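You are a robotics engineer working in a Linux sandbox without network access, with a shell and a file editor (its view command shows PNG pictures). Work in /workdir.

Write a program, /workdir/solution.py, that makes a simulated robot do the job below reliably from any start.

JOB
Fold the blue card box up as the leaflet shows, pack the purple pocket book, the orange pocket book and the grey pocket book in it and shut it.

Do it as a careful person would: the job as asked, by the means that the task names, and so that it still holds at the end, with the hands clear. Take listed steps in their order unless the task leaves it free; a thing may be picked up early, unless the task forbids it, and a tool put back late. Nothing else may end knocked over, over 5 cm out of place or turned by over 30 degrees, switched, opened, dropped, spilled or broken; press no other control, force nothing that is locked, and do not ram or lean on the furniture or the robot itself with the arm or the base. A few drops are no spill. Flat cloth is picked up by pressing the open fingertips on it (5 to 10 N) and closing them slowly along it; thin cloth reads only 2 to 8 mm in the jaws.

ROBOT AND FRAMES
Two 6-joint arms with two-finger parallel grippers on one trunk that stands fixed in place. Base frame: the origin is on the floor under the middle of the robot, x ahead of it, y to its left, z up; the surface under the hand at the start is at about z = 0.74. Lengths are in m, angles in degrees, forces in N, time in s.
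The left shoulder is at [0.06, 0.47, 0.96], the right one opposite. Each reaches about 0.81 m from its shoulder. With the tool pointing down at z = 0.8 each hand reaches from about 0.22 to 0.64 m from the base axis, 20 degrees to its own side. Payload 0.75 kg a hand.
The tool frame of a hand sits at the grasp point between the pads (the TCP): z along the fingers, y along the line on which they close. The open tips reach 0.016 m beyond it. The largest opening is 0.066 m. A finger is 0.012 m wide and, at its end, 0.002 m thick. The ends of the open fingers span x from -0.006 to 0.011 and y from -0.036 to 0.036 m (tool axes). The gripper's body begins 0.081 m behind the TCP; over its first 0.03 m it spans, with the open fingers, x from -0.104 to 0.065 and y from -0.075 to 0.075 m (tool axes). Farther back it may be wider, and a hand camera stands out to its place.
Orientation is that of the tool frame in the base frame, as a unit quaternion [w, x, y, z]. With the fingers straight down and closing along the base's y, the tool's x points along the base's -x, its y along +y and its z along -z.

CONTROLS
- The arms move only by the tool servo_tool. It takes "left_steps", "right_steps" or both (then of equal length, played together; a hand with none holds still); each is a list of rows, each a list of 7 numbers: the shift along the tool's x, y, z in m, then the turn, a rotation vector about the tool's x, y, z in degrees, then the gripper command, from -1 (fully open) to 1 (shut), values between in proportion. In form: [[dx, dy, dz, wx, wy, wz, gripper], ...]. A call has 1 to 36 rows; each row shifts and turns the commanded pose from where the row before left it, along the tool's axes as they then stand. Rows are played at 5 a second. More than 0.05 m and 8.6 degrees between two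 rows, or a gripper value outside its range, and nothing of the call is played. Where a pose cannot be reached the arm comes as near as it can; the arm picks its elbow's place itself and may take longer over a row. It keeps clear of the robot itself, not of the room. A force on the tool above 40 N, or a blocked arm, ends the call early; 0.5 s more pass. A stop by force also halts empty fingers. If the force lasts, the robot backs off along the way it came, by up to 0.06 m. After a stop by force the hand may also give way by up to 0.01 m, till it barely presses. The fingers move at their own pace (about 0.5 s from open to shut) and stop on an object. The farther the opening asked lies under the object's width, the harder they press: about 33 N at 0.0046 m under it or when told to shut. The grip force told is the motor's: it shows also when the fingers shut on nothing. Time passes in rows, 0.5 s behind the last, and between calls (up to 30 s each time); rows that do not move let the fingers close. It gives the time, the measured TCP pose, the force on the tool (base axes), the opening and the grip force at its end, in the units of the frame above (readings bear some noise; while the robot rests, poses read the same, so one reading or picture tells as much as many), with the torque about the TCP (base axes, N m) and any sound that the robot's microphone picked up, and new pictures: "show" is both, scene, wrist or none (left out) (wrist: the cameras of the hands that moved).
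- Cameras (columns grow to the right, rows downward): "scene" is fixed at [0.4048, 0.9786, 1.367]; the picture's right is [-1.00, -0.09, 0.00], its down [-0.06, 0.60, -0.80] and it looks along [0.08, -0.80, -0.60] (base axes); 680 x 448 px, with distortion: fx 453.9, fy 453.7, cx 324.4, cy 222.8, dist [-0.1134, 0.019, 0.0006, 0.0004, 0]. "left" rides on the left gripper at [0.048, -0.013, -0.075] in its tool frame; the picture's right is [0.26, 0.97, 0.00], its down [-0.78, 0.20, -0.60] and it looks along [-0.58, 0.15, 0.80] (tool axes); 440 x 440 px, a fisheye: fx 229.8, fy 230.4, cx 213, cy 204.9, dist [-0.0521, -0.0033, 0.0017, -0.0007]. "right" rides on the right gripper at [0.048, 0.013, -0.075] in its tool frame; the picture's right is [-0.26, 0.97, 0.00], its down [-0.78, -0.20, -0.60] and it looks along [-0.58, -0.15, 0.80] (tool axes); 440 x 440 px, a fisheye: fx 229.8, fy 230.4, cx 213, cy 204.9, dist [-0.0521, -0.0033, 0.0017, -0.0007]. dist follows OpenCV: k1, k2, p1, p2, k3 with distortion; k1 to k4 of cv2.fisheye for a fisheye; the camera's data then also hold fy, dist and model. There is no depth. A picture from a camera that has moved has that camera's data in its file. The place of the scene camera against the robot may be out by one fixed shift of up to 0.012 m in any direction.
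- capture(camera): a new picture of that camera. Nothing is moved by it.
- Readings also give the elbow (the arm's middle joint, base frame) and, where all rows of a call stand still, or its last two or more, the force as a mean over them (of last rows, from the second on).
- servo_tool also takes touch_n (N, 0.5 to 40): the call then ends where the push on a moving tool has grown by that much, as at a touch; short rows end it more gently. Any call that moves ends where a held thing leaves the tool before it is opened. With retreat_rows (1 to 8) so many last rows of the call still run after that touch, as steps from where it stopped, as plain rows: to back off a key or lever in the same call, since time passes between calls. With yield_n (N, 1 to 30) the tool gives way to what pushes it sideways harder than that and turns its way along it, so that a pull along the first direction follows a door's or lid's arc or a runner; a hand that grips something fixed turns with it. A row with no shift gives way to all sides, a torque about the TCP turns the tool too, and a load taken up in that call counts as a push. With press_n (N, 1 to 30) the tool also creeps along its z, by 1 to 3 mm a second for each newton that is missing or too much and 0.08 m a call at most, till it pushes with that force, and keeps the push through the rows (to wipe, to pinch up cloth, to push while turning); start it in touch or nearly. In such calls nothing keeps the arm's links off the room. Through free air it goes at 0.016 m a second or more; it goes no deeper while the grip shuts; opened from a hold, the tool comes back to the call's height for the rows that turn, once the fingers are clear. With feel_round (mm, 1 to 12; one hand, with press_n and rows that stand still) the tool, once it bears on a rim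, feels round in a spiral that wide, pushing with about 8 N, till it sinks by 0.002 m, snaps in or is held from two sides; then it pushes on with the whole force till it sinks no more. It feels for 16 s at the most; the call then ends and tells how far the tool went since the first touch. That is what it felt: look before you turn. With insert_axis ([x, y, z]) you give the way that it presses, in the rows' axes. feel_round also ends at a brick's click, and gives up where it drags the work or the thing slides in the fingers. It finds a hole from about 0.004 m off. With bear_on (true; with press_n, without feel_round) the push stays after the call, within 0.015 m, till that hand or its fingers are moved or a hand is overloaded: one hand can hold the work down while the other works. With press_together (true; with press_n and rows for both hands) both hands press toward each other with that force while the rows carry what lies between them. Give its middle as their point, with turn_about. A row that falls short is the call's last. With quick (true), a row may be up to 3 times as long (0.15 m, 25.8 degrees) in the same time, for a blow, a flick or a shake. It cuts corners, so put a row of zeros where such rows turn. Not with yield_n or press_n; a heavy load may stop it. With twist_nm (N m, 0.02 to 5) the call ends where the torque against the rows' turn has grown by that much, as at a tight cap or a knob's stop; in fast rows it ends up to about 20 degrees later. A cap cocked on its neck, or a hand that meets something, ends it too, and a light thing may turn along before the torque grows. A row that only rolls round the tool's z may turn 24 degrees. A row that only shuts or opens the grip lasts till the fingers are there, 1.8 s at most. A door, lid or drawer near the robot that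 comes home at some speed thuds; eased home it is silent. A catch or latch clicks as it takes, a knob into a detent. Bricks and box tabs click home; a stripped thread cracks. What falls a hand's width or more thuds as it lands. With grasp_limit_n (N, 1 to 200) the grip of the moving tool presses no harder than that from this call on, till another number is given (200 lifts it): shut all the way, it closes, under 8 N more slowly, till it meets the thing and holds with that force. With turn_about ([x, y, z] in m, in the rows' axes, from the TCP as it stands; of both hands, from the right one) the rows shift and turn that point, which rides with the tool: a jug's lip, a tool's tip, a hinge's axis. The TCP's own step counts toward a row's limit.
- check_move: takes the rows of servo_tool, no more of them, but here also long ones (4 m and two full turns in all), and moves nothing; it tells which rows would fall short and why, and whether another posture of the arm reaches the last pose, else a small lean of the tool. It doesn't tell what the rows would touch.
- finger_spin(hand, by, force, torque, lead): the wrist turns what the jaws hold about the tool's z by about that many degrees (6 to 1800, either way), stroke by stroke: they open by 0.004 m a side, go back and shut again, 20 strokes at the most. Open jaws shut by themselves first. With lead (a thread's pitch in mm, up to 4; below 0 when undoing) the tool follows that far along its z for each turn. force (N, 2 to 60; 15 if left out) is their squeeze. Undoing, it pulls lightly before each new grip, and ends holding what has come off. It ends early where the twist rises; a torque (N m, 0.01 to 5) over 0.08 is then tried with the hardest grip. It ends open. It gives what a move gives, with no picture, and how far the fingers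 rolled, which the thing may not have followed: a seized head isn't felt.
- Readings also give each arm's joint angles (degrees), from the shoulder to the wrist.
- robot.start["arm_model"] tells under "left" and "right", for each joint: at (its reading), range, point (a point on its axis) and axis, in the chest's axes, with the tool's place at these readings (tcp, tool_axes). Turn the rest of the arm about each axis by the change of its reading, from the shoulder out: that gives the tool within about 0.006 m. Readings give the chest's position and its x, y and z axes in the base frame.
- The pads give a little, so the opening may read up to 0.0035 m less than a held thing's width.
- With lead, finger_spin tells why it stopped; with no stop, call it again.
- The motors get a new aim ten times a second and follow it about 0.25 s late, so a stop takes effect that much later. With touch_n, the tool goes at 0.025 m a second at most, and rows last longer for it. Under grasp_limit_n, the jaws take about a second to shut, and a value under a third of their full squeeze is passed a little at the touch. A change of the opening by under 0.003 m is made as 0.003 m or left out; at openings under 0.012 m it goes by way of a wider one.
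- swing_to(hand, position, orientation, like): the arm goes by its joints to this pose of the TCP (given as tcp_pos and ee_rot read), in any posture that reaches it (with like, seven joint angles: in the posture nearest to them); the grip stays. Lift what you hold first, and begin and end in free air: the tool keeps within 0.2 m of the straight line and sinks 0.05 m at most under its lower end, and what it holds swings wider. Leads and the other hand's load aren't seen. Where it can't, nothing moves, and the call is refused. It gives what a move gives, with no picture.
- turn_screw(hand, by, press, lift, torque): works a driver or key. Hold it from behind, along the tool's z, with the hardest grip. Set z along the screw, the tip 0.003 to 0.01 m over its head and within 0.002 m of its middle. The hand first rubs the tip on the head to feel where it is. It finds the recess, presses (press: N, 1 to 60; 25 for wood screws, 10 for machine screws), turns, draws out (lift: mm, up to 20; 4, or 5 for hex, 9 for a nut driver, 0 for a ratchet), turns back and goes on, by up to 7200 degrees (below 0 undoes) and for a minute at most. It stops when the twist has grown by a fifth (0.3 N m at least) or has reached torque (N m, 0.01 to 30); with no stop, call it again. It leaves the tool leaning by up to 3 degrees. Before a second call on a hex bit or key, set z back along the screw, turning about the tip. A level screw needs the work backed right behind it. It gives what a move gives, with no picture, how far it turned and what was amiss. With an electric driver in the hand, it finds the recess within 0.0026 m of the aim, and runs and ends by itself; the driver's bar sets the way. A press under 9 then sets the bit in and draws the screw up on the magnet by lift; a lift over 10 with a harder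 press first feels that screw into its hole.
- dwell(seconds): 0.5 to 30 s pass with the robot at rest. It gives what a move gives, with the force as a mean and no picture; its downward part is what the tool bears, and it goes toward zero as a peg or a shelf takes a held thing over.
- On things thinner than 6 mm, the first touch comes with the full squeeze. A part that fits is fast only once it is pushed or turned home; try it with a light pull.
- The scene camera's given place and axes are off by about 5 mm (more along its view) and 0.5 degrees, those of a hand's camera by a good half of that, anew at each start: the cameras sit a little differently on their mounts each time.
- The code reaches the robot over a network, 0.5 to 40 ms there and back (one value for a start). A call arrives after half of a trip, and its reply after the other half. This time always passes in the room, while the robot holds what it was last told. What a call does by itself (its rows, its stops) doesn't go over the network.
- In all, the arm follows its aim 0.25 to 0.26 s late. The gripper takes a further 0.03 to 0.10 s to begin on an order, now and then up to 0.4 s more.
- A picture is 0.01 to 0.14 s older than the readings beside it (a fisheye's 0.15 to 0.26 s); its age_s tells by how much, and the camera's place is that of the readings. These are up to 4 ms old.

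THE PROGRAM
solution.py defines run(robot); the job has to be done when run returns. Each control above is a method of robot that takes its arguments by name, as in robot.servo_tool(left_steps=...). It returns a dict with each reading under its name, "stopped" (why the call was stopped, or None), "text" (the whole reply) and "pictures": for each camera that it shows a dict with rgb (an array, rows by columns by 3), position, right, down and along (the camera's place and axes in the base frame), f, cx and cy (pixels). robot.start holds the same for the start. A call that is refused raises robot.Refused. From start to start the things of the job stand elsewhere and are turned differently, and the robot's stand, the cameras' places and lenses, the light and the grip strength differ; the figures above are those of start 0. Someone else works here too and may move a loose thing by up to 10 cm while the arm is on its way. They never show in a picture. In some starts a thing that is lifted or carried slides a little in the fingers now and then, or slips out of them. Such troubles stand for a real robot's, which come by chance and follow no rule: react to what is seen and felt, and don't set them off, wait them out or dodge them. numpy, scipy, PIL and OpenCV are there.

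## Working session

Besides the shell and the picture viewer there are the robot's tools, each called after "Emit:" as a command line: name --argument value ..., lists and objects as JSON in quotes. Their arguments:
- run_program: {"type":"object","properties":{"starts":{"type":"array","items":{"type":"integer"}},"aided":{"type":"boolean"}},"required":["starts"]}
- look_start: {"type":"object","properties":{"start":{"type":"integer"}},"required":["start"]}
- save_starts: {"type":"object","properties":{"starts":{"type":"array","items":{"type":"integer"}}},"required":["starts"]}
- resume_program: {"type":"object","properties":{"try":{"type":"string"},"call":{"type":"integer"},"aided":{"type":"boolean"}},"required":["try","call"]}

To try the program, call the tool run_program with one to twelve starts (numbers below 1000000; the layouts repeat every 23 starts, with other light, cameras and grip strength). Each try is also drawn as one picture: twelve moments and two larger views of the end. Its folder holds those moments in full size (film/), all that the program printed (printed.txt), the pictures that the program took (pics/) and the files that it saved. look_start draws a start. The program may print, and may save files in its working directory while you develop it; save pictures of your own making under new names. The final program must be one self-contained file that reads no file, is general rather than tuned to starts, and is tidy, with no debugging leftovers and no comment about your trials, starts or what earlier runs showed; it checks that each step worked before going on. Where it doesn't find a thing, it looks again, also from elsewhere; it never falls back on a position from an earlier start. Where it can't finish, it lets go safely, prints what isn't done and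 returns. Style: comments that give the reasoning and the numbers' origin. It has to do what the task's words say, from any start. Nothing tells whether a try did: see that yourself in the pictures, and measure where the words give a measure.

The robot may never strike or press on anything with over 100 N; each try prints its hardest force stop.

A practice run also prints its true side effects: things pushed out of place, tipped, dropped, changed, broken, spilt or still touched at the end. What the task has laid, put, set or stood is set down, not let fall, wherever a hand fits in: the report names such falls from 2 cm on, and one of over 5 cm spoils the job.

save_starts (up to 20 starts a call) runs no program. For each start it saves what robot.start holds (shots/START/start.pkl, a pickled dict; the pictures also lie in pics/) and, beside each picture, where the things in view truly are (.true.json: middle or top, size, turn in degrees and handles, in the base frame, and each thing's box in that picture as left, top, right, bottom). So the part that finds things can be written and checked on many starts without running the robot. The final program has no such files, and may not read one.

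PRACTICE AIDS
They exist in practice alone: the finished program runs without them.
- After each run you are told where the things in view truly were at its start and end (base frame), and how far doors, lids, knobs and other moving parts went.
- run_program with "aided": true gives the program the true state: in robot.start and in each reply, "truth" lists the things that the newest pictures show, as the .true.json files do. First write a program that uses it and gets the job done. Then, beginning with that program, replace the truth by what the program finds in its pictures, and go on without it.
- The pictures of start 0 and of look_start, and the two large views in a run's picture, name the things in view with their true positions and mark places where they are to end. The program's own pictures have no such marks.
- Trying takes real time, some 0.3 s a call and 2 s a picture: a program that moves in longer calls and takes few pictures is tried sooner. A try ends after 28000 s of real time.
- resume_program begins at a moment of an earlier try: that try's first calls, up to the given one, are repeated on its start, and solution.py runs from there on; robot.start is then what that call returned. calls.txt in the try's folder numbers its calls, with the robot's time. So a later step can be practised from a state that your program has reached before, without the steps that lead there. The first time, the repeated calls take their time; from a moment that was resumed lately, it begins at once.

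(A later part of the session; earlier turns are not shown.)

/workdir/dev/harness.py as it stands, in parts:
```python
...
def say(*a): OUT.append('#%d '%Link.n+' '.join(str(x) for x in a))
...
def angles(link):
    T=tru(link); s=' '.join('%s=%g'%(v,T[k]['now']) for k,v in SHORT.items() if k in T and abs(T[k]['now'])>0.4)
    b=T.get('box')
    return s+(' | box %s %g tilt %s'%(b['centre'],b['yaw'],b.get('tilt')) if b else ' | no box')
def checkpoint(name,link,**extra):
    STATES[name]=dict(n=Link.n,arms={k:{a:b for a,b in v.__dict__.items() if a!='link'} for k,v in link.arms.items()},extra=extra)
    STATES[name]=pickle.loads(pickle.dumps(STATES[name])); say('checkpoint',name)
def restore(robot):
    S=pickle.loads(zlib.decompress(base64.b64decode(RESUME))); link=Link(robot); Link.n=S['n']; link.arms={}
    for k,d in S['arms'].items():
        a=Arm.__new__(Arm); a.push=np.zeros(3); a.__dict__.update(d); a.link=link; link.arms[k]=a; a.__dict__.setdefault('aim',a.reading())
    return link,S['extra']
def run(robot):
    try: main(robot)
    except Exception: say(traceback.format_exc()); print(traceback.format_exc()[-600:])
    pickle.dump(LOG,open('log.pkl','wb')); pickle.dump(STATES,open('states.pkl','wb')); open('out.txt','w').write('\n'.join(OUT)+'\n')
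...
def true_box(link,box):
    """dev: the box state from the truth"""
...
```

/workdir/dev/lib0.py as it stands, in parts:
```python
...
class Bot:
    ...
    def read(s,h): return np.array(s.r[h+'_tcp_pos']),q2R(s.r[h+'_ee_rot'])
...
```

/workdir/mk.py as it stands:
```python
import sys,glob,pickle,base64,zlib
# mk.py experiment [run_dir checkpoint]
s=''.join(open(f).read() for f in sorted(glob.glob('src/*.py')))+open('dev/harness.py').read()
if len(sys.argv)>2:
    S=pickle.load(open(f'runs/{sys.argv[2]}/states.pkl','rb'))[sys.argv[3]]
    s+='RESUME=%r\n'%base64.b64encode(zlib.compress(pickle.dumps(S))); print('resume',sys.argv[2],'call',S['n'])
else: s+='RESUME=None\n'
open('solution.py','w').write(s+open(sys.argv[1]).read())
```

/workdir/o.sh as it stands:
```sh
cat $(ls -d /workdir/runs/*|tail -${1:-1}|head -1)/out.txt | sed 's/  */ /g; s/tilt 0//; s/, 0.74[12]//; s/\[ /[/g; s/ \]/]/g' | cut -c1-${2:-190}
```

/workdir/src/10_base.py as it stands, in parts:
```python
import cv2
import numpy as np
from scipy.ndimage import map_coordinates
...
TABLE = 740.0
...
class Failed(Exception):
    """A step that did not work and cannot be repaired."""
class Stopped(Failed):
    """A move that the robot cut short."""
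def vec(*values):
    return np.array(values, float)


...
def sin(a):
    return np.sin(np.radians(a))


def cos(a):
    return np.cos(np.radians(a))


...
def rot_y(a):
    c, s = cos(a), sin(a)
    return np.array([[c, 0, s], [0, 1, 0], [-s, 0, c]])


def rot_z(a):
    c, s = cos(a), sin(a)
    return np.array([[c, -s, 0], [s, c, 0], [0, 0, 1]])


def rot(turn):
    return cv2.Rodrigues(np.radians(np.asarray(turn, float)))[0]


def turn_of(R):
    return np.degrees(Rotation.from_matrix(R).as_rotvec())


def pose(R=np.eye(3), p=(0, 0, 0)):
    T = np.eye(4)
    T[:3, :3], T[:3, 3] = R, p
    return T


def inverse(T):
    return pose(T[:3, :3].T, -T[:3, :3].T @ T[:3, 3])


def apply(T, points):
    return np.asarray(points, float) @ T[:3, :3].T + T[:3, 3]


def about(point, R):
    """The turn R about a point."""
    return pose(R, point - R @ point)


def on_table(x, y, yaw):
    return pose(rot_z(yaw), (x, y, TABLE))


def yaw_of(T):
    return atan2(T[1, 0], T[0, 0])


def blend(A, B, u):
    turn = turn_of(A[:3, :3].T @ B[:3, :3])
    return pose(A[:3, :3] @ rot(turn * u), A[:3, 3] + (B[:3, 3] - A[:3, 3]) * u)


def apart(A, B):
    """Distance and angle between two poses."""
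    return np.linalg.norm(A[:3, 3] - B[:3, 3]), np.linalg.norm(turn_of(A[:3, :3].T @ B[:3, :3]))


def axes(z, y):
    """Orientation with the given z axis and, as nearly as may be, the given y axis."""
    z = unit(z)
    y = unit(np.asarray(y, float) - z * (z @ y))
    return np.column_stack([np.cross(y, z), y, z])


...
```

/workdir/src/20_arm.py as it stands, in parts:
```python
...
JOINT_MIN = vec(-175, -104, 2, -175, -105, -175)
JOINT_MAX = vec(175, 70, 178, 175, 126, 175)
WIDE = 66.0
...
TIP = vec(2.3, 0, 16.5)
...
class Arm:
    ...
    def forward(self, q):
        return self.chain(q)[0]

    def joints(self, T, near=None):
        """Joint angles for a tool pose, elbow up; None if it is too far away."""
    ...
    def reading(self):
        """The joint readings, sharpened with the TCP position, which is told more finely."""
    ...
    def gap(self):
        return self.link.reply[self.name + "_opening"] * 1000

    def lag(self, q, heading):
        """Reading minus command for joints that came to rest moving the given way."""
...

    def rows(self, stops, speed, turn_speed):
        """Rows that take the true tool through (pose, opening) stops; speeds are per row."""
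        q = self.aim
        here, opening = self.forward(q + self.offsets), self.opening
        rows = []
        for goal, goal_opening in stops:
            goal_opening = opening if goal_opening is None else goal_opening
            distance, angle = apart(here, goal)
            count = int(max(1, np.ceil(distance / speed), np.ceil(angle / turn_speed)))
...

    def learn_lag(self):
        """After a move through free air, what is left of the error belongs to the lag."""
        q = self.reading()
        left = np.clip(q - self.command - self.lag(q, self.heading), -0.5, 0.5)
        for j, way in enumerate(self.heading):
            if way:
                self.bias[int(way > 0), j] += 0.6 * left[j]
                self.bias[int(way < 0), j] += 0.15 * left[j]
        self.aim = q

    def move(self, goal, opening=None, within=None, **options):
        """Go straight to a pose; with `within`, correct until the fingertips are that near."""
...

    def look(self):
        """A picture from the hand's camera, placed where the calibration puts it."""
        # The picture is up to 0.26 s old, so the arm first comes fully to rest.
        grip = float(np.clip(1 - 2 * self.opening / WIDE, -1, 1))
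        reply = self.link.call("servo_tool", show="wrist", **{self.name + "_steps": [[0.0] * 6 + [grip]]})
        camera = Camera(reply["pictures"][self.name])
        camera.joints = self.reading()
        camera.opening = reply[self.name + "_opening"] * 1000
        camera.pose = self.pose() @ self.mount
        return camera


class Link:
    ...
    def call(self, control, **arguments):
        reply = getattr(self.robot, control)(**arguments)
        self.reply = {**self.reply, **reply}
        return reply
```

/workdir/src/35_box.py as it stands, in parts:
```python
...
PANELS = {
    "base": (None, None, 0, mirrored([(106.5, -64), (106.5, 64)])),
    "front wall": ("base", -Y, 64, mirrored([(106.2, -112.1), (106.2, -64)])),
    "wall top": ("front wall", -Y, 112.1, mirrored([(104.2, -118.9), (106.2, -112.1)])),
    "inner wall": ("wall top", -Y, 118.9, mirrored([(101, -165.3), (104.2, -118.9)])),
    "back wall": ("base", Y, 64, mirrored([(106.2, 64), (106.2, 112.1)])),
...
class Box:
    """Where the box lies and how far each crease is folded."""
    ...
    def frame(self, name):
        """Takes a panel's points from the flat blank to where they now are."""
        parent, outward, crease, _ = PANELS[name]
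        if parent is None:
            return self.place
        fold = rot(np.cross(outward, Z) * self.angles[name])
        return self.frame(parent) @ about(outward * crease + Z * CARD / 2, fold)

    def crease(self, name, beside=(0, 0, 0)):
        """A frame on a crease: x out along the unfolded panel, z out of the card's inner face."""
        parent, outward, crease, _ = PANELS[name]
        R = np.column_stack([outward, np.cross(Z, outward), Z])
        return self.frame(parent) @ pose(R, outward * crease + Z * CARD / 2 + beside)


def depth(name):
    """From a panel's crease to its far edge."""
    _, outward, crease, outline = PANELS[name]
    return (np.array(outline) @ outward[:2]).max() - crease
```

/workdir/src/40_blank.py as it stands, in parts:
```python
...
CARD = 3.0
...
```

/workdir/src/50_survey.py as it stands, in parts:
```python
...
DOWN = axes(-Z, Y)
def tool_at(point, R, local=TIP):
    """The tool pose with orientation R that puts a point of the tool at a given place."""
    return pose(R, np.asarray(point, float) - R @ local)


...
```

Emit:
resume_program --try "007_start4" --call 16 --aided true

```text
start 4: the program ran to its end; ended at 48 s after 13 calls; force stops 1, the hardest at 44 N; side effects: book box is still touched; picture: runs/025_start4/film.png
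truly, at the start (base frame, m): blue card box middle [0.367, 0.157, 0.741], turned -74.0 degrees; purple pocket book middle [0.413, -0.101, 0.748], turned 72.0 degrees; blue card box inside top [0.369, 0.157, 0.743], turned -74.0 degrees; orange pocket book middle [0.335, -0.221, 0.748], turned 152.0 degrees; grey pocket book middle [0.337, -0.456, 0.748], turned 105.0 degrees; blue card box right front ear middle [0.318, 0.006, 0.741], turned to -0.0 degrees (shut 90.0, open 0.0); blue card box right side middle [0.404, 0.031, 0.741], turned to 0.0 degrees (shut 90.0, open 0.0); blue card box front wall middle [0.283, 0.132, 0.741], turned to -0.0 degrees (shut 90.0, open 0.0); blue card box wall top middle [0.256, 0.124, 0.741], turned to -0.0 degrees (shut 90.0, open 0.0); blue card box inner wall middle [0.231, 0.117, 0.741], turned to -0.0 degrees (shut 90.0, open 0.0); blue card box right back ear middle [0.488, 0.056, 0.741], turned to 0.0 degrees (shut 90.0, open 0.0); blue card box back wall middle [0.452, 0.182, 0.741], turned to -0.0 degrees (shut 90.0, open 0.0); blue card box left front ear middle [0.244, 0.257, 0.741], turned to -0.0 degrees (shut 90.0, open 0.0); blue card box left side middle [0.33, 0.282, 0.741], turned to 0.0 degrees (shut 90.0, open 0.0); letter i block middle [0.245, -0.217, 0.752], turned -88.0 degrees; blue card box right lid wing middle [0.568, 0.091, 0.741], turned to 0.0 degrees (shut 90.0, open 0.0)
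truly, at the end (base frame, m): blue card box middle [0.372, 0.152, 0.743], turned -74.0 degrees; purple pocket book middle [0.413, -0.101, 0.748], turned 72.0 degrees; blue card box inside top [0.373, 0.152, 0.744], turned -74.0 degrees; orange pocket book middle [0.335, -0.221, 0.748], turned 152.0 degrees; grey pocket book middle [0.337, -0.456, 0.748], turned 105.0 degrees; blue card box left side middle [0.334, 0.277, 0.745], turned to 4.7 degrees (shut 90.0, open 0.0); blue card box left back ear middle [0.419, 0.302, 0.745], turned to 0.0 degrees (shut 90.0, open 0.0); blue card box left front ear middle [0.248, 0.251, 0.745], turned to 0.0 degrees (shut 90.0, open 0.0); blue card box back wall middle [0.456, 0.177, 0.743], turned to -0.2 degrees (shut 90.0, open 0.0); blue card box front wall middle [0.287, 0.127, 0.743], turned to 0.1 degrees (shut 90.0, open 0.0); blue card box wall top middle [0.261, 0.119, 0.743], turned to 0.0 degrees (shut 90.0, open 0.0); blue card box left lid wing middle [0.504, 0.316, 0.743], turned to 0.0 degrees (shut 90.0, open 0.0); blue card box inner wall middle [0.235, 0.111, 0.743], turned to 0.0 degrees (shut 90.0, open 0.0); blue card box lid middle [0.536, 0.201, 0.742], turned to -0.1 degrees (shut 90.0, open 0.0); blue card box right side middle [0.409, 0.027, 0.742], turned to 0.0 degrees (shut 90.0, open 0.0); blue card box right back ear middle [0.493, 0.052, 0.742], turned to 0.0 degrees (shut 90.0, open 0.0)
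truly, parts that move: blue card box right front ear turns from 90 (shut) to 0 (open) degrees: -0 at the start, -0 to -0 on the way, -0 at the end; blue card box right side turns from 90 (shut) to 0 (open) degrees: 0 at the start, 0 to 0 on the way, 0 at the end; blue card box front wall turns from 90 (shut) to 0 (open) degrees: -0 at the start, -0 to 0.1 on the way, 0.1 at the end; blue card box wall top turns from 90 (shut) to 0 (open) degrees: -0 at the start, -0 to -0 on the way, 0 at the end; blue card box inner wall turns from 90 (shut) to 0 (open) degrees: -0 at the start, -0 to -0 on the way, 0 at the end; blue card box right back ear turns from 90 (shut) to 0 (open) degrees: 0 at the start, 0 to 0 on the way, 0 at the end; blue card box back wall turns from 90 (shut) to 0 (open) degrees: -0 at the start, -0.2 to -0 on the way, -0.2 at the end; blue card box left front ear turns from 90 (shut) to 0 (open) degrees: -0 at the start, -0 to -0 on the way, 0 at the end
^^^^^^^^^^^^^^^^^^^^^^^^^^^^^
  File "solution.py", line 687, in ratchet
    L.follow([(P(top,o,0,dr),o) for o in np.linspace(L.gap(),W,8 if n else 3)[1:]],push=F); rep(L,C,'open')
    ~~~~~~~~^^^^^^^^^^^^^^^^^^^^^^^^^^^^^^^^^^^^^^^^^^^^^^^^^^^^^^^^^^^^^^^^^^^^^^^^^^^^^^
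  File "solution.py", line 262, in follow
    raise Stopped("the %s arm was stopped: %s" % (self.name, reply["stopped"]))
<run_path>.Stopped: the left arm was stopped: stopped in row 2 (left hand): the force on the tool passed its limit at 44 N (the readings are from after the stop); the commanded pose is now the measured one
```

```bash
cd /workdir && ./o.sh
```

```text
#17 start tips [-14.6 -0.4 84.3] [-41.1 41.9 84.3] open 49.9 0.1 F [6. 4. -2.] | box [0.367, 0.157] -74  
#26 o tips [-10.8 -0.4 1.1] [48.6 -0.2 -1.6] open 59.4 9.7 F [10. 4. 20.] | box [0.367, 0.158] -74  
#27 top tips [-6.3 1.4 11.8] [-6.3 1.4 11.8] open 0.0 8.2 F [6. 2. 1.] LS=4.7 | box [0.368, 0.155] -74  
#28 held tips [-6.4 1.4 11.8] [-6.4 1.4 11.8] open 0.0 8.3 F [6. 3. 2.] LS=4.7 | box [0.368, 0.155] -74  
#29 Traceback (most recent call last):
 File "solution.py", line 632, in run
 try: main(robot)
 ~~~~^^^^^^^
 File "solution.py", line 693, in main
 ratchet(L,box,'left side',1,[(12,45),(20,45)])
 ~~~~~~~^^^^^^^^^^^^^^^^^^^^^^^^^^^^^^^^^^^^^^^
 File "solution.py", line 687, in ratchet
 L.follow([(P(top,o,0,dr),o) for o in np.linspace(L.gap(),W,8 if n else 3)[1:]],push=F); rep(L,C,'open')
 ~~~~~~~~^^^^^^^^^^^^^^^^^^^^^^^^^^^^^^^^^^^^^^^^^^^^^^^^^^^^^^^^^^^^^^^^^^^^^^^^^^^^^^
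 File "solution.py", line 262, in follow
 raise Stopped("the %s arm was stopped: %s" % (self.name, reply["stopped"]))
<run_path>.Stopped: the left arm was stopped: stopped in row 2 (left hand): the force on the tool passed its limit at 44 N (the readings are from after the stop); the commanded pose is now t
```

```bash
cd /workdir && python3 - <<'EOF'
s=open('src/20_arm.py').read()
a=s.index("    def rows(self"); b=s.index("    def learn_lag")
s=s[:a]+'''    def commands(self, stops, speed, turn_speed):
        """Joint and grip commands that take the true tool through (pose, opening) stops.

        Speeds are per row."""
        here, steps = self.forward(self.aim + self.offsets), []
        for goal, opening in stops:
            self.opening = self.opening if opening is None else opening
            distance, angle = apart(here, goal)
            count = int(max(1, np.ceil(distance / speed - 0.01), np.ceil(angle / turn_speed - 0.01)))
            for n in range(1, count + 1):
                q = self.joints(blend(here, goal, n / count), self.aim + self.offsets)
                if q is None:
                    raise Failed("a pose is out of the %s arm's reach" % self.name)
                change = q - self.offsets - self.aim
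                # A joint that has next to nothing to do stays put, held by its friction.
                moves = np.abs(change) > 0.05
                self.heading = np.where(moves, np.sign(change), self.heading)
                self.aim = self.aim + change * moves
                steps.append((self.aim - self.lag(self.aim, self.heading), self.grip()))
            here = goal
        return steps

    def grip(self):
        return float(np.clip(1 - 2 * self.opening / WIDE, -1, 1))

    def rows_to(self, command, grip):
        step = inverse(self.forward(self.command)) @ self.forward(command)
        self.command = command
        shift, turn = step[:3, 3] / 1000, turn_of(step[:3, :3])
        parts = int(max(1, np.ceil(np.linalg.norm(shift) / 0.049), np.ceil(np.linalg.norm(turn) / 8.5)))
        return [[float(v) for v in (*np.round([*rot(turn * n / parts).T @ shift, *turn], 7) / parts, grip)]
                for n in range(parts)]

    def follow(self, stops, speed=30.0, turn_speed=6.0, rest=0, push=(0, 0, 0), **options):
        """Play a path through (pose, opening) stops while the fingertips push with a force."""
        self.push = np.asarray(push, float)
        steps = self.commands(stops, speed, turn_speed)
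        steps += steps[-1:] * rest
        while steps:
            rows, done = [], []
            for count, step in enumerate(steps):
                if len(rows) > 33:
                    break
                rows += self.rows_to(*step)
                done += [count + 1] * (len(rows) - len(done))
            stopped = self.link.call("servo_tool", **{self.name + "_steps": rows}, **options)["stopped"]
            if stopped:
                # The robot then takes the measured pose as its command. Card that slides off a
                # finger also ends a call, which does no harm: the path goes on from that row.
                self.command = self.reading()
                if "left the tool" not in stopped:
                    self.aim = self.command
                    raise Stopped("the %s arm was %s" % (self.name, stopped))
                row = re.search(r"row (\\d+)", stopped)
                done = done[:int(row.group(1))] if row else done
            steps = steps[done[-1]:]

'''+s[b:]
s=s.replace('''        grip = float(np.clip(1 - 2 * self.opening / WIDE, -1, 1))
        reply = self.link.call("servo_tool", show="wrist", **{self.name + "_steps": [[0.0] * 6 + [grip]]})''','''        reply = self.link.call("servo_tool", show="wrist", **{self.name + "_steps": [[0.0] * 6 + [self.grip()]]})''')
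s=s.replace('''    def look(self):''','''    def here(self):
        """The pose that the last move was to bring."""
        return self.forward(self.aim + self.offsets)

    def rise(self, height, opening=None):
        """Go straight up until the fingertips are at least this far over the table."""
        here = self.here()
        self.follow([(pose(p=Z * max(0, TABLE + height - apply(here, TIP)[2])) @ here, opening)])

    def travel(self, goal, opening=None):
        """Swing to a pose joint by joint, the fingertips never below the lower end of the way."""
        here = self.here()
        start, end = self.aim + self.offsets, self.joints(goal)
        if end is None:
            raise Failed("a pose is out of the %s arm's reach" % self.name)
        floor = min(apply(here, TIP)[2], apply(goal, TIP)[2])
        way = [self.forward(start + (end - start) * u) for u in np.linspace(0, 1, 101)]
        stops = [here]
        for T in way:
            T = pose(p=Z * max(0, floor - apply(T, TIP)[2])) @ T
            distance, angle = apart(stops[-1], T)
            if distance > 35 or angle > 5.5:
                stops.append(T)
        self.follow([(T, opening) for T in stops[1:] + [goal]], speed=48, turn_speed=8.4)

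    def look(self):''')
open('src/20_arm.py','w').write(s)
s=open('src/10_base.py').read()
s=s.replace("import cv2\n","import re\n\nimport cv2\n",1)
open('src/10_base.py','w').write(s)
EOF
cat > dev/job0.py <<'EOF'
BODY = np.array([(x, y, z) for x in (-104, 65) for y in (-60, 60) for z in (-81, -111)] + [(x, y, -230) for x in (-40, 40) for y in (-40, 40)], float)
def ease(arm, poses):
    """How much room the arm has left at the tightest of these poses; below 0 it cannot do them."""
    room, last = np.inf, None
    for T in poses:
        q = arm.joints(T, last)
        if q is None:
            return -100.0
        body = apply(T, BODY)
        slab = np.maximum(body[:, 0] - 200, body[:, 2] - 840).min()
        room, last = min(room, *(q - JOINT_MIN), *(JOINT_MAX - q), q[4] - 12, q[2] - 20, slab - 5), q
    return room

class Job:
    def __init__(self, link, arm, box):
        self.link, self.arm, self.box = link, arm, box
    def see(self, *names):
        self.link.call('capture',camera='scene'); true_box(self.link,self.box)
    def rep(self,C,tag): rep(self.arm,C,tag)
    def choose(self, options, poses):
        arm=self.arm
        def merit(option):
            way=poses(option); room=ease(arm,way)
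            return room if room<8 else min(room,25)+10-np.abs(arm.joints(way[0])-arm.aim).max()/36
        best=max(options,key=merit)
        if merit(best)<0: raise Failed('out of reach')
        return best
    def over(self,T,opening,height=100):
        arm=self.arm
        if apart(arm.here(),T)[1]>25 or np.linalg.norm((arm.here()-T)[:2,3])>25:
            arm.rise(height); arm.travel(pose(p=Z*(TABLE+height-apply(T,TIP)[2]))@T,opening)
    def stroke(self,name,far,top=45,beside=(0,0,0),length=None,angle=None,close=True):
        arm,box=self.arm,self.box; Lf=length or depth(name); th=box.angles[name] if angle is None else angle
        C=box.crease(name,vec(*beside)); d=min(far,WIDE-5-Lf*cos(th)-1.5*sin(th))
        def P(phi,o,up=0,drift=0,f=None):
            f=f or flip
            return C@tool_at((-d-1.8-drift,0,1.3+up),rot_y(-phi)@axes(-Z,f*X),TIP+(0,-f*(o/2+1.8),0))
        flip=self.choose((1,-1),lambda f:[P(0,WIDE,100,0,f)]+[P(a,WIDE,0,0,f) for a in np.linspace(0,top,5)]+[P(top,12,0,0,f)])
        h=Lf*sin(th); p0=-2.4 if h<6 else 0; F=vec(0,0,-24)
        O=lambda phi: d*cos(phi)+Lf*np.sqrt(max(0.,1-min(1,(h+d*sin(phi))/Lf)**2))-2.5*sin(phi)
        self.over(P(p0,WIDE),WIDE)
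        if apply(arm.here(),TIP)[2]>TABLE+h+20: arm.follow([(P(p0,WIDE,h+15),WIDE)])
        arm.move(P(p0,WIDE,4),WIDE,speed=15,within=1.0)
        arm.follow([(P(p0,WIDE),None)],speed=1.5)
        arm.follow([(P(p0,WIDE),None)],push=F)
        F=F-C[:3,0]*5; grip=max(O(top)-6,30)
        arm.follow([(P(p0,max(O(0),grip)),grip)],rest=4,push=F,grasp_limit_n=12); self.rep(C,'o')
        arm.follow([(P(phi,max(O(phi),grip),0,0.15*phi),None) for phi in np.arange(0,top+0.1,1.5 if h<10 else 2.5)],push=F); self.rep(C,'top d=%.1f O=%.1f'%(d,O(top)))
        dr=0.15*top; slid=arm.gap()<grip+3
        if slid and h>15 and close:
            arm.follow([(P(top,o,0,dr),o) for o in np.arange(grip-4,14,-4)]+[(P(top,d*0.45,0,dr),0)],push=F,rest=4,grasp_limit_n=18); self.rep(C,'closed')
        if h>15 or not slid: self.link.call('dwell',seconds=5 if slid else 3)
        arm.follow([(P(top,o,0,dr),o) for o in np.arange(WIDE,max(12,arm.gap()+3),-8)[::-1]],push=(0,0,-14))
        back=15 if slid and h>15 else 0
        arm.follow([(P(phi,WIDE,0,dr),WIDE) for phi in np.linspace(top,back,8)[1:]],push=(0,0,-6),turn_speed=8)
        arm.follow([(P(back,WIDE,70 if back else 8,dr),WIDE)],speed=20); self.rep(C,'up')
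EOF
cat > dev/e13.py <<'EOF'
def main(robot):
    link,ex=restore(robot); L=link.arms['left']; J=Job(link,L,Box(ex['box']))
    for name,far in (('left side',21),('right side',26)):
        for n in range(5):
            J.see()
            if J.box.angles[name]>80: break
            J.stroke(name,far)
    checkpoint('sides',link,box=J.box.place)
EOF
sed -i "s#+open('dev/harness.py').read()#+open('dev/harness.py').read()+open('dev/job0.py').read()#" mk.py; python3 mk.py dev/e13.py 007_start4 cal
```

```text
resume 007_start4 call 16
```

Emit:
resume_program --try "007_start4" --call 16 --aided true

```text
start 4: the program ran to its end; ended at 101 s after 47 calls; force stops 1, the hardest at 46 N; side effects: book box is still touched; book box right side is still touched; picture: runs/026_start4/film.png
truly, at the start (base frame, m): blue card box middle [0.367, 0.157, 0.741], turned -74.0 degrees; purple pocket book middle [0.413, -0.101, 0.748], turned 72.0 degrees; blue card box inside top [0.369, 0.157, 0.743], turned -74.0 degrees; orange pocket book middle [0.335, -0.221, 0.748], turned 152.0 degrees; grey pocket book middle [0.337, -0.456, 0.748], turned 105.0 degrees; blue card box right front ear middle [0.318, 0.006, 0.741], turned to -0.0 degrees (shut 90.0, open 0.0); blue card box right side middle [0.404, 0.031, 0.741], turned to 0.0 degrees (shut 90.0, open 0.0); blue card box front wall middle [0.283, 0.132, 0.741], turned to -0.0 degrees (shut 90.0, open 0.0); blue card box wall top middle [0.256, 0.124, 0.741], turned to -0.0 degrees (shut 90.0, open 0.0); blue card box inner wall middle [0.231, 0.117, 0.741], turned to -0.0 degrees (shut 90.0, open 0.0); blue card box right back ear middle [0.488, 0.056, 0.741], turned to 0.0 degrees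 (shut 90.0, open 0.0); blue card box back wall middle [0.452, 0.182, 0.741], turned to -0.0 degrees (shut 90.0, open 0.0); blue card box left front ear middle [0.244, 0.257, 0.741], turned to -0.0 degrees (shut 90.0, open 0.0); blue card box left side middle [0.33, 0.282, 0.741], turned to 0.0 degrees (shut 90.0, open 0.0); letter i block middle [0.245, -0.217, 0.752], turned -88.0 degrees; blue card box right lid wing middle [0.568, 0.091, 0.741], turned to 0.0 degrees (shut 90.0, open 0.0)
truly, at the end (base frame, m): blue card box middle [0.369, 0.155, 0.749], turned -75.0 degrees; purple pocket book middle [0.413, -0.101, 0.748], turned 72.0 degrees; blue card box inside top [0.37, 0.155, 0.751], turned -75.0 degrees; orange pocket book middle [0.335, -0.221, 0.748], turned 152.0 degrees; grey pocket book middle [0.337, -0.456, 0.748], turned 105.0 degrees; blue card box right side middle [0.395, 0.053, 0.766], turned to 96.7 degrees (shut 90.0, open 0.0); blue card box right back ear middle [0.48, 0.075, 0.765], turned to 0.1 degrees (shut 90.0, open 0.0); blue card box right front ear middle [0.308, 0.03, 0.766], turned to 0.0 degrees (shut 90.0, open 0.0); blue card box back wall middle [0.454, 0.177, 0.75], turned to 0.8 degrees (shut 90.0, open 0.0); blue card box front wall middle [0.283, 0.132, 0.749], turned to 0.4 degrees (shut 90.0, open 0.0); blue card box wall top middle [0.257, 0.125, 0.75], turned to -0.0 degrees (shut 90.0, open 0.0); blue card box inner wall middle [0.231, 0.119, 0.75], turned to -0.0 degrees (shut 90.0, open 0.0); blue card box right lid wing middle [0.567, 0.082, 0.743], turned to 1.8 degrees (shut 90.0, open 0.0); blue card box lid middle [0.535, 0.197, 0.751], turned to -0.0 degrees (shut 90.0, open 0.0); blue card box left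 side middle [0.342, 0.259, 0.781], turned to 82.9 degrees (shut 90.0, open 0.0); blue card box left back ear middle [0.427, 0.28, 0.781], turned to 0.4 degrees (shut 90.0, open 0.0)
truly, parts that move: blue card box right front ear turns from 90 (shut) to 0 (open) degrees: -0 at the start, -0 to -0 on the way, 0 at the end; blue card box right side turns from 90 (shut) to 0 (open) degrees: 0 at the start, 0 to 96.7 on the way, 96.7 at the end; blue card box front wall turns from 90 (shut) to 0 (open) degrees: -0 at the start, -0 to 0.4 on the way, 0.4 at the end; blue card box wall top turns from 90 (shut) to 0 (open) degrees: -0 at the start, -0 to -0 on the way, -0 at the end; blue card box inner wall turns from 90 (shut) to 0 (open) degrees: -0 at the start, -0 to -0 on the way, -0 at the end; blue card box right back ear turns from 90 (shut) to 0 (open) degrees: 0 at the start, 0 to 0.1 on the way, 0.1 at the end; blue card box back wall turns from 90 (shut) to 0 (open) degrees: -0 at the start, -0 to 0.8 on the way, 0.8 at the end; blue card box left front ear turns from 90 (shut) to 0 (open) degrees: -0 at the start, -13.5 to -0 on the way, -0.1 at the end
n.py", line 751, in stroke
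    arm.follow([(P(top,o,0,dr),o) for o in np.arange(grip-4,14,-4)]+[(P(top,d*0.45,0,dr),0)],push=F,rest=4,grasp_limit_n=18); self.rep(C,'closed')
    ~~~~~~~~~~^^^^^^^^^^^^^^^^^^^^^^^^^^^^^^^^^^^^^^^^^^^^^^^^^^^^^^^^^^^^^^^^^^^^^^^^^^^^^^^^^^^^^^^^^^^^^^^^^^^^^^^^^^^^^^
  File "solution.py", line 276, in follow
    raise Stopped("the %s arm was %s" % (self.name, stopped))
<run_path>.Stopped: the left arm was stopped in row 9 (left hand): the force on the tool passed its limit at 46 N (the readings are from after the stop); the commanded pose is now the measured one
```

```bash
cd /workdir && ./o.sh
```

```text
#26 o tips [-12.7 -1.8 1.] [48.5 -2. -1.6] open 61.2 9.9 F [7. 1. 20.] | box [0.367, 0.157] -74  
#27 top d=12.7 O=54.7 tips [-17.5 -3.8 2.7] [20.1 -4. 40.4] open 53.2 9.5 F [14. 5. 26.] LS=60 | box [0.371, 0.153] -73  
#31 up tips [-18.9 -1.3 8.8] [47.1 -1.4 9.1] open 66.0 0.1 F [-3. -3. -4.] LS=30.8 | box [0.37, 0.15] -74  
#36 o tips [-18.2 0.9 1.] [40.5 1. 0.9] open 58.7 9.7 F [8. 3. 24.] LS=31.1 | box [0.369, 0.15] -73  
#37 top d=18.7 O=41.3 tips [-23.5 -1.1 2.3] [0.2 -1.3 25.4] open 33.1 0.1 F [11. 4. 20.] LS=107.5 | box [0.372, 0.146] -74  
#38 closed tips [-23.1 -2.5 8.3] [-21.2 -2.5 10.2] open 2.7 30.9 F [13. 4. 30.] LS=141.3 LFE=-10 LBE=-10.1 | box [0.375, 0.141] -74  
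#42 up tips [-25.8 -0.5 72.2] [37.9 -0.6 89.4] open 66.0 0.0 F [1. -0. -5.] LS=83.3 | box [0.374, 0.14] -74  
#51 o tips [46.1 -0.5 -1.] [-13.7 -0.7 1.6] open 59.8 10.2 F [16. 5. 21.] LS=83.2 | box [0.373, 0.14] -74  
#52 top d=12.7 O=54.7 tips [12.8 -3. 35.3] [-20.4 -2.6 2.9] open 46.4 0.0 F [9. 1. 15.] LS=83 RS=23.1 | box [0.37, 0.149] -75  
#55 up tips [46. 0.4 9.2] [-20. 0.2 9.5] open 66.0 0.1 F [2. 1. -4.] LS=83 RS=23.1 | box [0.371, 0.149] -75  
#61 o tips [39.8 -1.6 1.2] [-18. -1.6 1.6] open 57.8 9.2 F [10. 3. 20.] LS=83 RS=23.9 | box [0.37, 0.151] -75  
#62 top d=16.0 O=47.2 tips [7.1 -2.3 33.1] [-23.4 -1.9 3.1] open 42.8 7.1 F [6. 0. 25.] LS=82.9 RS=88.6 | box [0.369, 0.155] -76  
#63 Traceback (most recent call last):
 File "solution.py", line 673, in run
 try: main(robot)
 ~~~~^^^^^^^
 File "solution.py", line 764, in main
 J.stroke(name,far)
 ~~~~~~~~^^^^^^^^^^
 File "solution.py", line 751, in stroke
 arm.follow([(P(top,o,0,dr),o) for o in np.arange(grip-4,14,-4)]+[(P(top,d*0.45,0,dr),0)],push=F,rest=4,grasp_limit_n=18); self.rep(C,'closed')
 ~~~~~~~~~~^^^^^^^^^^^^^^^^^^^^^^^^^^^^^^^^^^^^^^^^^^^^^^^^^^^^^^^^^^^^^^^^^^^^^^^^^^^^^^^^^^^^^^^^^^^^^^^^^^^^^^^^^^^^^^
 File "solution.py", line 276, in follow
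 raise Stopped("the %s arm was %s" % (self.name, stopped))
<run_path>.Stopped: the left arm was stopped in row 9 (left hand): the force on the tool passed its limit at 46 N (the readings are from after the stop); the commanded pose is now the measur
```

```bash
cd /workdir && python3 - <<'EOF'
s=open('dev/job0.py').read()
s=s[:s.index("    def stroke(")]+'''    def stroke(self,name,goal,top=45,beside=(0,0,0),length=None,angle=None,far=35):
        arm,box=self.arm,self.box; Lf=length or depth(name); th=box.angles[name] if angle is None else angle
        C=box.crease(name,vec(*beside)); d=min(far,WIDE-5-Lf*cos(th)-1.5*sin(th)); h=Lf*sin(th)
        O=lambda phi: d*cos(phi)+Lf*np.sqrt(1-min(1,(h+d*sin(phi))/Lf)**2)-2.5*sin(phi)
        last=th>47
        if last:
            tops=np.arange(0,top+.1,0.5)
            top=tops[np.abs(tops+90+np.degrees(np.arcsin((d*cos(tops)-2.5*sin(tops)-1.3)/Lf))-goal).argmin()]
            end=(d*sin(goal)+1.5+2.3*cos(goal))/sin(goal-top)
        def P(phi,o,up=0,drift=0,f=None):
            f=f or flip
            return C@tool_at((-d-1.8-drift,0,1.3+up),rot_y(-phi)@axes(-Z,f*X),TIP+(0,-f*(o/2+1.8),0))
        flip=self.choose((1,-1),lambda f:[P(0,WIDE,100,0,f)]+[P(a,WIDE,0,0,f) for a in np.linspace(0,top,5)]+[P(top,20,0,0,f)])
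        p0=-2.4 if h<6 else 0; F=vec(0,0,-22)
        self.over(P(p0,WIDE),WIDE)
        if apply(arm.here(),TIP)[2]>TABLE+h+20: arm.follow([(P(p0,WIDE,h+15),WIDE)])
        arm.move(P(p0,WIDE,4),WIDE,speed=15,within=1.0)
        arm.follow([(P(p0,WIDE),None)],speed=1.5)
        arm.follow([(P(p0,WIDE),None)],push=F)
        if last:
            dr=0; os=np.arange(max(12.5,end-4),62,4)[::-1]
            arm.follow([(P(top*min(1,(n+1)/7),max(o,end)),o) for n,o in enumerate(os)],push=F,rest=2,grasp_limit_n=14); self.rep(C,'closed d=%.1f top=%.1f end=%.1f'%(d,top,end))
            self.link.call('dwell',seconds=6)
        else:
            F=F-C[:3,0]*4; grip=max(O(top)-7,30); dr=0.1*top
            arm.follow([(P(p0,max(O(0),grip)),grip)],rest=3,push=F,grasp_limit_n=12)
            arm.follow([(P(phi,max(O(phi),grip),0,0.1*phi),None) for phi in np.arange(0,top+0.1,1.5 if h<10 else 3)],push=F); self.rep(C,'top d=%.1f O=%.1f'%(d,O(top)))
            if h>15 or arm.gap()>grip+2: self.link.call('dwell',seconds=3)
        arm.follow([(P(top,o,0,dr),o) for o in np.arange(WIDE,max(12,arm.gap()+3),-8)[::-1]],push=(0,0,-14))
        arm.follow([(P(phi,WIDE,0,dr),WIDE) for phi in np.linspace(top,0,int(top/8)+2)[1:]],push=(0,0,-6),turn_speed=8)
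        arm.follow([(P(0,WIDE,70 if last else 8,dr),WIDE)],speed=20); say(angles(self.link))
    def flap(self,name,goal,**kw):
        for n in range(7):
            self.see(); last=self.box.angles[name]>47
            self.stroke(name,goal,**kw)
            if last: break
    def ear(self,name,goal,pitch):
        arm,box=self.arm,self.box; self.see()
        side,outward,crease,_=PANELS[name]; s=PANELS[side][1]; th=box.angles[name]
        def G(a,up=0,p=0,f=None):
            f=f or flip; box.angles[name]=a
            T=inverse(box.place)@box.frame(name)@tool_at(s*(137+up)+outward*(crease+34)+Z*CARD/2,axes(-s,f*Z))
            return box.place@about(s*106.5+outward*64,rot(np.cross(outward,Z)*p))@T
        flip=self.choose((1,-1),lambda f:[G(th,60,0,f)]+[G(a,0,0,f) for a in np.linspace(th,goal,7)])
        self.over(G(th,60),24,90)
        arm.move(G(th,22),24,within=1.5); arm.follow([(G(th),None)],speed=8)
        arm.follow([(G(th),0)],rest=2,grasp_limit_n=200); self.rep(box.place,'grip')
        arm.follow([(G(th+(goal-th)*u,0,pitch*u**.5),None) for u in np.linspace(0,1,26)[1:]]); self.rep(box.place,'turned')
        self.link.call('dwell',seconds=5)
        back=0.664*(goal-14)
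        arm.follow([(G(goal+(back-goal)*u,0,pitch*(1-u)),None) for u in np.linspace(0,1,9)[1:]],turn_speed=8.4)
        arm.follow([(G(back),20)],rest=1); arm.follow([(G(back,50),None)]); say(angles(self.link))
'''
open('dev/job0.py','w').write(s)
EOF
cat > dev/e13.py <<'EOF'
def main(robot):
    link,ex=restore(robot); L=link.arms['left']; J=Job(link,L,Box(ex['box']))
    J.flap('left side',146); J.flap('right side',154)
    checkpoint('sides',link,box=J.box.place)
    J.ear('right front ear',148,0); J.ear('right back ear',148,4); J.ear('left back ear',148,7); J.ear('left front ear',148,4)
    checkpoint('ears',link,box=J.box.place)
EOF
python3 mk.py dev/e13.py 007_start4 cal
```

```text
resume 007_start4 call 16
```

Emit:
resume_program --try "007_start4" --call 16 --aided true

```text
start 4: the program ran to its end; ended at 178 s after 94 calls; force stops 0; side effects: none; picture: runs/027_start4/film.png
truly, at the start (base frame, m): blue card box middle [0.367, 0.157, 0.741], turned -74.0 degrees; purple pocket book middle [0.413, -0.101, 0.748], turned 72.0 degrees; blue card box inside top [0.369, 0.157, 0.743], turned -74.0 degrees; orange pocket book middle [0.335, -0.221, 0.748], turned 152.0 degrees; grey pocket book middle [0.337, -0.456, 0.748], turned 105.0 degrees; blue card box right front ear middle [0.318, 0.006, 0.741], turned to -0.0 degrees (shut 90.0, open 0.0); blue card box right side middle [0.404, 0.031, 0.741], turned to 0.0 degrees (shut 90.0, open 0.0); blue card box front wall middle [0.283, 0.132, 0.741], turned to -0.0 degrees (shut 90.0, open 0.0); blue card box wall top middle [0.256, 0.124, 0.741], turned to -0.0 degrees (shut 90.0, open 0.0); blue card box inner wall middle [0.231, 0.117, 0.741], turned to -0.0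 degrees (shut 90.0, open 0.0); blue card box right back ear middle [0.488, 0.056, 0.741], turned to 0.0 degrees (shut 90.0, open 0.0); blue card box back wall middle [0.452, 0.182, 0.741], turned to -0.0 degrees (shut 90.0, open 0.0); blue card box left front ear middle [0.244, 0.257, 0.741], turned to -0.0 degrees (shut 90.0, open 0.0); blue card box left side middle [0.33, 0.282, 0.741], turned to 0.0 degrees (shut 90.0, open 0.0); letter i block middle [0.245, -0.217, 0.752], turned -88.0 degrees; blue card box right lid wing middle [0.568, 0.091, 0.741], turned to 0.0 degrees (shut 90.0, open 0.0)
truly, at the end (base frame, m): blue card box middle [0.373, 0.163, 0.742], turned -84.0 degrees; purple pocket book middle [0.413, -0.101, 0.748], turned 72.0 degrees; blue card box inside top [0.374, 0.163, 0.743], turned -84.0 degrees; orange pocket book middle [0.335, -0.221, 0.748], turned 152.0 degrees; grey pocket book middle [0.337, -0.456, 0.748], turned 105.0 degrees; blue card box right front ear middle [0.317, 0.076, 0.769], turned to 82.0 degrees (shut 90.0, open 0.0); blue card box right side middle [0.384, 0.054, 0.766], turned to 83.6 degrees (shut 90.0, open 0.0); blue card box front wall middle [0.285, 0.153, 0.742], turned to 0.0 degrees (shut 90.0, open 0.0); blue card box wall top middle [0.258, 0.151, 0.742], turned to -0.0 degrees (shut 90.0, open 0.0); blue card box inner wall middle [0.231, 0.148, 0.742], turned to -0.0 degrees (shut 90.0, open 0.0); blue card box right back ear middle [0.471, 0.064, 0.765], turned to 0.2 degrees (shut 90.0, open 0.0); blue card box back wall middle [0.46, 0.172, 0.742], turned to -0.0 degrees (shut 90.0, open 0.0); blue card box left front ear middle [0.272, 0.263, 0.765], turned to -0.3 degrees (shut 90.0, open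 0.0); blue card box left side middle [0.361, 0.272, 0.765], turned to 81.2 degrees (shut 90.0, open 0.0); blue card box left back ear middle [0.448, 0.282, 0.765], turned to -0.3 degrees (shut 90.0, open 0.0); blue card box right lid wing middle [0.558, 0.062, 0.742], turned to 0.1 degrees (shut 90.0, open 0.0)
truly, parts that move: blue card box right front ear turns from 90 (shut) to 0 (open) degrees: -0 at the start, -14.6 to 140.9 on the way, 82 at the end; blue card box right side turns from 90 (shut) to 0 (open) degrees: 0 at the start, 0 to 143.1 on the way, 83.6 at the end; blue card box front wall turns from 90 (shut) to 0 (open) degrees: -0 at the start, -0 to 0.1 on the way, 0 at the end; blue card box wall top turns from 90 (shut) to 0 (open) degrees: -0 at the start, -0 to -0 on the way, -0 at the end; blue card box inner wall turns from 90 (shut) to 0 (open) degrees: -0 at the start, -0 to -0 on the way, -0 at the end; blue card box right back ear turns from 90 (shut) to 0 (open) degrees: 0 at the start, -14.8 to 0.2 on the way, 0.2 at the end; blue card box back wall turns from 90 (shut) to 0 (open) degrees: -0 at the start, -0 to 0.3 on the way, -0 at the end; blue card box left front ear turns from 90 (shut) to 0 (open) degrees: -0 at the start, -6.8 to -0 on the way, -0.3 at the end
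673, in run
    try: main(robot)
         ~~~~^^^^^^^
  File "solution.py", line 789, in main
    J.ear('right front ear',148,0); J.ear('right back ear',148,4); J.ear('left back ear',148,7); J.ear('left front ear',148,4)
                                    ~~~~~^^^^^^^^^^^^^^^^^^^^^^^^
  File "solution.py", line 775, in ear
    flip=self.choose((1,-1),lambda f:[G(th,60,0,f)]+[G(a,0,0,f) for a in np.linspace(th,goal,7)])
  File "solution.py", line 726, in choose
    if merit(best)<0: raise Failed('out of reach')
                      ^^^^^^^^^^^^^^^^^^^^^^^^^^^^
<run_path>.Failed: out of reach
```

```bash
cd /workdir && ./o.sh
```

```text
#27 top d=12.7 O=54.7 tips [-14.6 -2.9 2.9] [22.9 -3.2 40.6] open 53.2 9.3 F [13. 5. 24.] LS=60.8 | box [0.369, 0.156] -73  
#31 LS=31.2 | box [0.368, 0.152] -74 
#39 top d=18.9 O=40.9 tips [-20.4 -0.7 2.6] [3.3 -1. 26.] open 33.3 0.1 F [12. 5. 19.] LS=106 | box [0.369, 0.15] -74  
#43 LS=58.7 | box [0.37, 0.146] -75 
#49 closed d=34.6 top=15.5 end=24.9 tips [-32.9 -0.4 1.5] [-6.1 -0.5 9.1] open 27.8 12.9 F [8. 3. 24.] LS=137.3 LFE=-5.8 LBE=-5.8 | box [0.369, 0.148] -75  
#53 LS=81.6 | box [0.369, 0.145] -75 
#66 top d=12.7 O=54.7 tips [15.3 -2.5 34.5] [-17.4 -2.5 2.7] open 45.6 0.1 F [8. 2. 15.] LS=81.4 RS=21.3 | box [0.366, 0.153] -75  
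#69 LS=81.4 RS=21.3 | box [0.366, 0.154] -75 
#75 top d=15.5 O=48.2 tips [11. -2. 34.6] [-21.1 -2.1 2.9] open 45.1 10.4 F [6. 1. 27.] LS=81.3 RS=82.1 | box [0.364, 0.159] -76  
#79 LS=81.3 RS=44.7 | box [0.363, 0.16] -76 
#85 top d=25.6 O=16.3 tips [-10.7 -1.5 22.] [-30.6 -1.5 2.6] open 27.8 0.0 F [9. 2. 21.] LS=81.2 RS=119.3 | box [0.362, 0.164] -76  
#89 LS=81.2 RS=65 | box [0.36, 0.164] -76 
#94 closed d=35.0 top=28.0 end=18.3 tips [-18.5 -1.6 12.8] [-33. -1.6 5.] open 16.5 7.0 F [8. 4. 15.] LS=81.2 RS=140.1 RFE=-7.1 RBE=-7.2 | box [0.359, 0.168] -77  
#98 LS=81.2 RS=83.8 | box [0.36, 0.17] -77 
#98 checkpoint sides
#104 grip tips [110. -94.5 31.1] [108.2 -94.5 31.3] open 1.8 33.2 F [2. 0. 4.] LS=81.2 RS=83.7 | box [0.36, 0.17] -77  
#105 turned tips [90.3 -33.8 33.9] [91.9 -32.8 33.7] open 1.8 33.3 F [-5. -2. 2.] LS=81.2 RS=84 RFE=140.5 | box [0.372, 0.163] -84  
#109 LS=81.2 RS=83.6 RFE=82 | box [0.373, 0.163] -84 
#110 Traceback (most recent call last):
 File "solution.py", line 673, in run
 try: main(robot)
 ~~~~^^^^^^^
 File "solution.py", line 789, in main
 J.ear('right front ear',148,0); J.ear('right back ear',148,4); J.ear('left back ear',148,7); J.ear('left front ear',148,4)
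 ~~~~~^^^^^^^^^^^^^^^^^^^^^^^^
 File "solution.py", line 775, in ear
 flip=self.choose((1,-1),lambda f:[G(th,60,0,f)]+[G(a,0,0,f) for a in np.linspace(th,goal,7)])
 File "solution.py", line 726, in choose
 if merit(best)<0: raise Failed('out of reach')
 ^^^^^^^^^^^^^^^^^^^^^^^^^^^^
<run_path>.Failed: out of reach
```

```bash
cd /workdir && cat >> dev/job0.py <<'EOF'
    def drag(self,goal,force=15):
        arm,box=self.arm,self.box; self.see(); start=box.place
        def D(u,up=0,f=None): return blend(start,goal,u)@tool_at((0,0,CARD-0.2+up),rot_z(spin if f is None else f)@DOWN)
        spin=self.choose((0,180),lambda f:[D(0,100,f),D(0,0,f),D(.5,0,f),D(1,0,f)])
        self.over(D(0),WIDE); arm.move(D(0,4),WIDE); arm.follow([(D(0),None)],speed=2)
        arm.follow([(D(0),None),(D(1),None)],push=-Z*force,speed=8,turn_speed=3)
        arm.follow([(D(1),None),(D(1,70),None)]); say('drag',goal[:2,3],yaw_of(goal),angles(self.link))
    def roll(self):
        arm,box=self.arm,self.box; self.see(); a=box.angles; t1,u0=a['front wall'],a['wall top']+a['inner wall']
        def P(t,u,o=WIDE,up=0,r=37,f=None):
            f=f or flip; a['front wall']=t; a['wall top']=a['inner wall']=u/2
            p=apply(box.frame('inner wall'),(0,-118.9-r,0))+Z*up
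            return tool_at(p,box.place[:3,:3]@axes(-Z,f*Y),TIP+(0,f*o/2,0))
        flip=self.choose((1,-1),lambda f:[P(t1,u0,up=30,f=f),P(90,180,12,f=f)])
        self.over(P(t1,u0),WIDE,115); arm.move(P(t1,u0,up=12),WIDE,within=1.5); arm.follow([(P(t1,u0),None)],speed=4); self.rep(box.place,'touch')
        for t,u in ((t1+12,u0+8),(80,102),(88,118),(90,135)):
            arm.follow([(P(t,u),None)],speed=4); self.rep(box.place,'push')
        for u,o in ((135,50),(135,38),(150,28),(165,19)):
            arm.follow([(P(90,u,o),o)],speed=5); self.rep(box.place,'pinch')
        arm.follow([(P(90,180,10,r=35),0)],rest=3); self.rep(box.place,'shut'); say(self.link.reply['text'][-200:])
        self.link.call('dwell',seconds=3)
        arm.follow([(P(90,180,10,r=35),24)],rest=2); self.rep(box.place,'open'); arm.rise(100)
EOF
sed -i 's/th=box.angles\[name\]$/th=box.angles[name]; box.angles[side]=max(box.angles[side],85)/' dev/job0.py
cat > dev/e14.py <<'EOF'
def main(robot):
    link,ex=restore(robot); L=link.arms['left']; J=Job(link,L,Box(ex['box'])); a=J.box.angles
    J.drag(on_table(365,210,-65))
    J.ear('right front ear',152,3); J.ear('right back ear',152,0); J.ear('left back ear',156,3); J.ear('left front ear',156,6)
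    checkpoint('ears',link,box=J.box.place)
    for n in range(7):
        J.see(); u=a['wall top']+a['inner wall']
        J.stroke('wall top',166,beside=(0,-3.4,0),length=49.8,angle=u,far=42)
        if u>47: break
    checkpoint('inner',link,box=J.box.place)
    for n in range(4):
        J.see()
        if a['front wall']>47: break
        J.stroke('front wall',90,length=54,angle=a['front wall']+5 if n else 0)
    L.rise(110)
    checkpoint('front',link,box=J.box.place)
    J.roll()
    checkpoint('rolled',link,box=J.box.place)
EOF
sed -i "s/print(traceback.format_exc()\[-600:\])/print('EXC')/" dev/harness.py
python3 mk.py dev/e14.py 027_start4 sides
```

```text
resume 027_start4 call 98
```

Emit:
resume_program --try "027_start4" --call 98 --aided true

```text
start 4: the program ran to its end; ended at 289 s after 63 calls; force stops 0; side effects: book box left front ear is still touched; picture: runs/028_start4/film.png
truly, at the start (base frame, m): blue card box middle [0.367, 0.157, 0.741], turned -74.0 degrees; purple pocket book middle [0.413, -0.101, 0.748], turned 72.0 degrees; blue card box inside top [0.369, 0.157, 0.743], turned -74.0 degrees; orange pocket book middle [0.335, -0.221, 0.748], turned 152.0 degrees; grey pocket book middle [0.337, -0.456, 0.748], turned 105.0 degrees; blue card box right front ear middle [0.318, 0.006, 0.741], turned to -0.0 degrees (shut 90.0, open 0.0); blue card box right side middle [0.404, 0.031, 0.741], turned to 0.0 degrees (shut 90.0, open 0.0); blue card box front wall middle [0.283, 0.132, 0.741], turned to -0.0 degrees (shut 90.0, open 0.0); blue card box wall top middle [0.256, 0.124, 0.741], turned to -0.0 degrees (shut 90.0, open 0.0); blue card box inner wall middle [0.231, 0.117, 0.741], turned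 to -0.0 degrees (shut 90.0, open 0.0); blue card box right back ear middle [0.488, 0.056, 0.741], turned to 0.0 degrees (shut 90.0, open 0.0); blue card box back wall middle [0.452, 0.182, 0.741], turned to -0.0 degrees (shut 90.0, open 0.0); blue card box left front ear middle [0.244, 0.257, 0.741], turned to -0.0 degrees (shut 90.0, open 0.0); blue card box left side middle [0.33, 0.282, 0.741], turned to 0.0 degrees (shut 90.0, open 0.0); letter i block middle [0.245, -0.217, 0.752], turned -88.0 degrees; blue card box right lid wing middle [0.568, 0.091, 0.741], turned to 0.0 degrees (shut 90.0, open 0.0)
truly, at the end (base frame, m): blue card box middle [0.333, 0.159, 0.742], turned -61.0 degrees; purple pocket book middle [0.413, -0.101, 0.748], turned 72.0 degrees; blue card box inside top [0.334, 0.16, 0.743], turned -61.0 degrees; orange pocket book middle [0.335, -0.221, 0.748], turned 152.0 degrees; grey pocket book middle [0.337, -0.456, 0.748], turned 105.0 degrees; blue card box left front ear middle [0.202, 0.211, 0.765], turned to 2.3 degrees (shut 90.0, open 0.0); blue card box left side middle [0.28, 0.255, 0.765], turned to 83.1 degrees (shut 90.0, open 0.0); blue card box front wall middle [0.255, 0.117, 0.742], turned to 1.1 degrees (shut 90.0, open 0.0); blue card box left back ear middle [0.346, 0.261, 0.769], turned to 89.4 degrees (shut 90.0, open 0.0); blue card box wall top middle [0.231, 0.104, 0.742], turned to 0.0 degrees (shut 90.0, open 0.0); blue card box inner wall middle [0.207, 0.091, 0.743], turned to -0.0 degrees (shut 90.0, open 0.0); blue card box right front ear middle [0.317, 0.06, 0.768], turned to 88.1 degrees (shut 90.0, open 0.0); blue card box back wall middle [0.41, 0.202, 0.742], turned to -0.0 degrees (shut 90.0, open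 0.0); blue card box right side middle [0.385, 0.064, 0.766], turned to 84.4 degrees (shut 90.0, open 0.0); blue card box right back ear middle [0.432, 0.119, 0.768], turned to 74.5 degrees (shut 90.0, open 0.0); blue card box left lid wing middle [0.428, 0.348, 0.742], turned to 0.0 degrees (shut 90.0, open 0.0)
truly, parts that move: blue card box right front ear turns from 90 (shut) to 0 (open) degrees: -0 at the start, -14.6 to 151.2 on the way, 88.1 at the end; blue card box right side turns from 90 (shut) to 0 (open) degrees: 0 at the start, 0 to 143.1 on the way, 84.4 at the end; blue card box front wall turns from 90 (shut) to 0 (open) degrees: -0 at the start, -0 to 1.3 on the way, 1.1 at the end; blue card box wall top turns from 90 (shut) to 0 (open) degrees: -0 at the start, -0 to -0 on the way, 0 at the end; blue card box inner wall turns from 90 (shut) to 0 (open) degrees: -0 at the start, -0 to -0 on the way, -0 at the end; blue card box right back ear turns from 90 (shut) to 0 (open) degrees: 0 at the start, -14.8 to 133.5 on the way, 74.5 at the end; blue card box back wall turns from 90 (shut) to 0 (open) degrees: -0 at the start, -0.8 to 1.2 on the way, -0 at the end; blue card box left front ear turns from 90 (shut) to 0 (open) degrees: -0 at the start, -6.8 to 3.7 on the way, 2.3 at the end
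EXC
```

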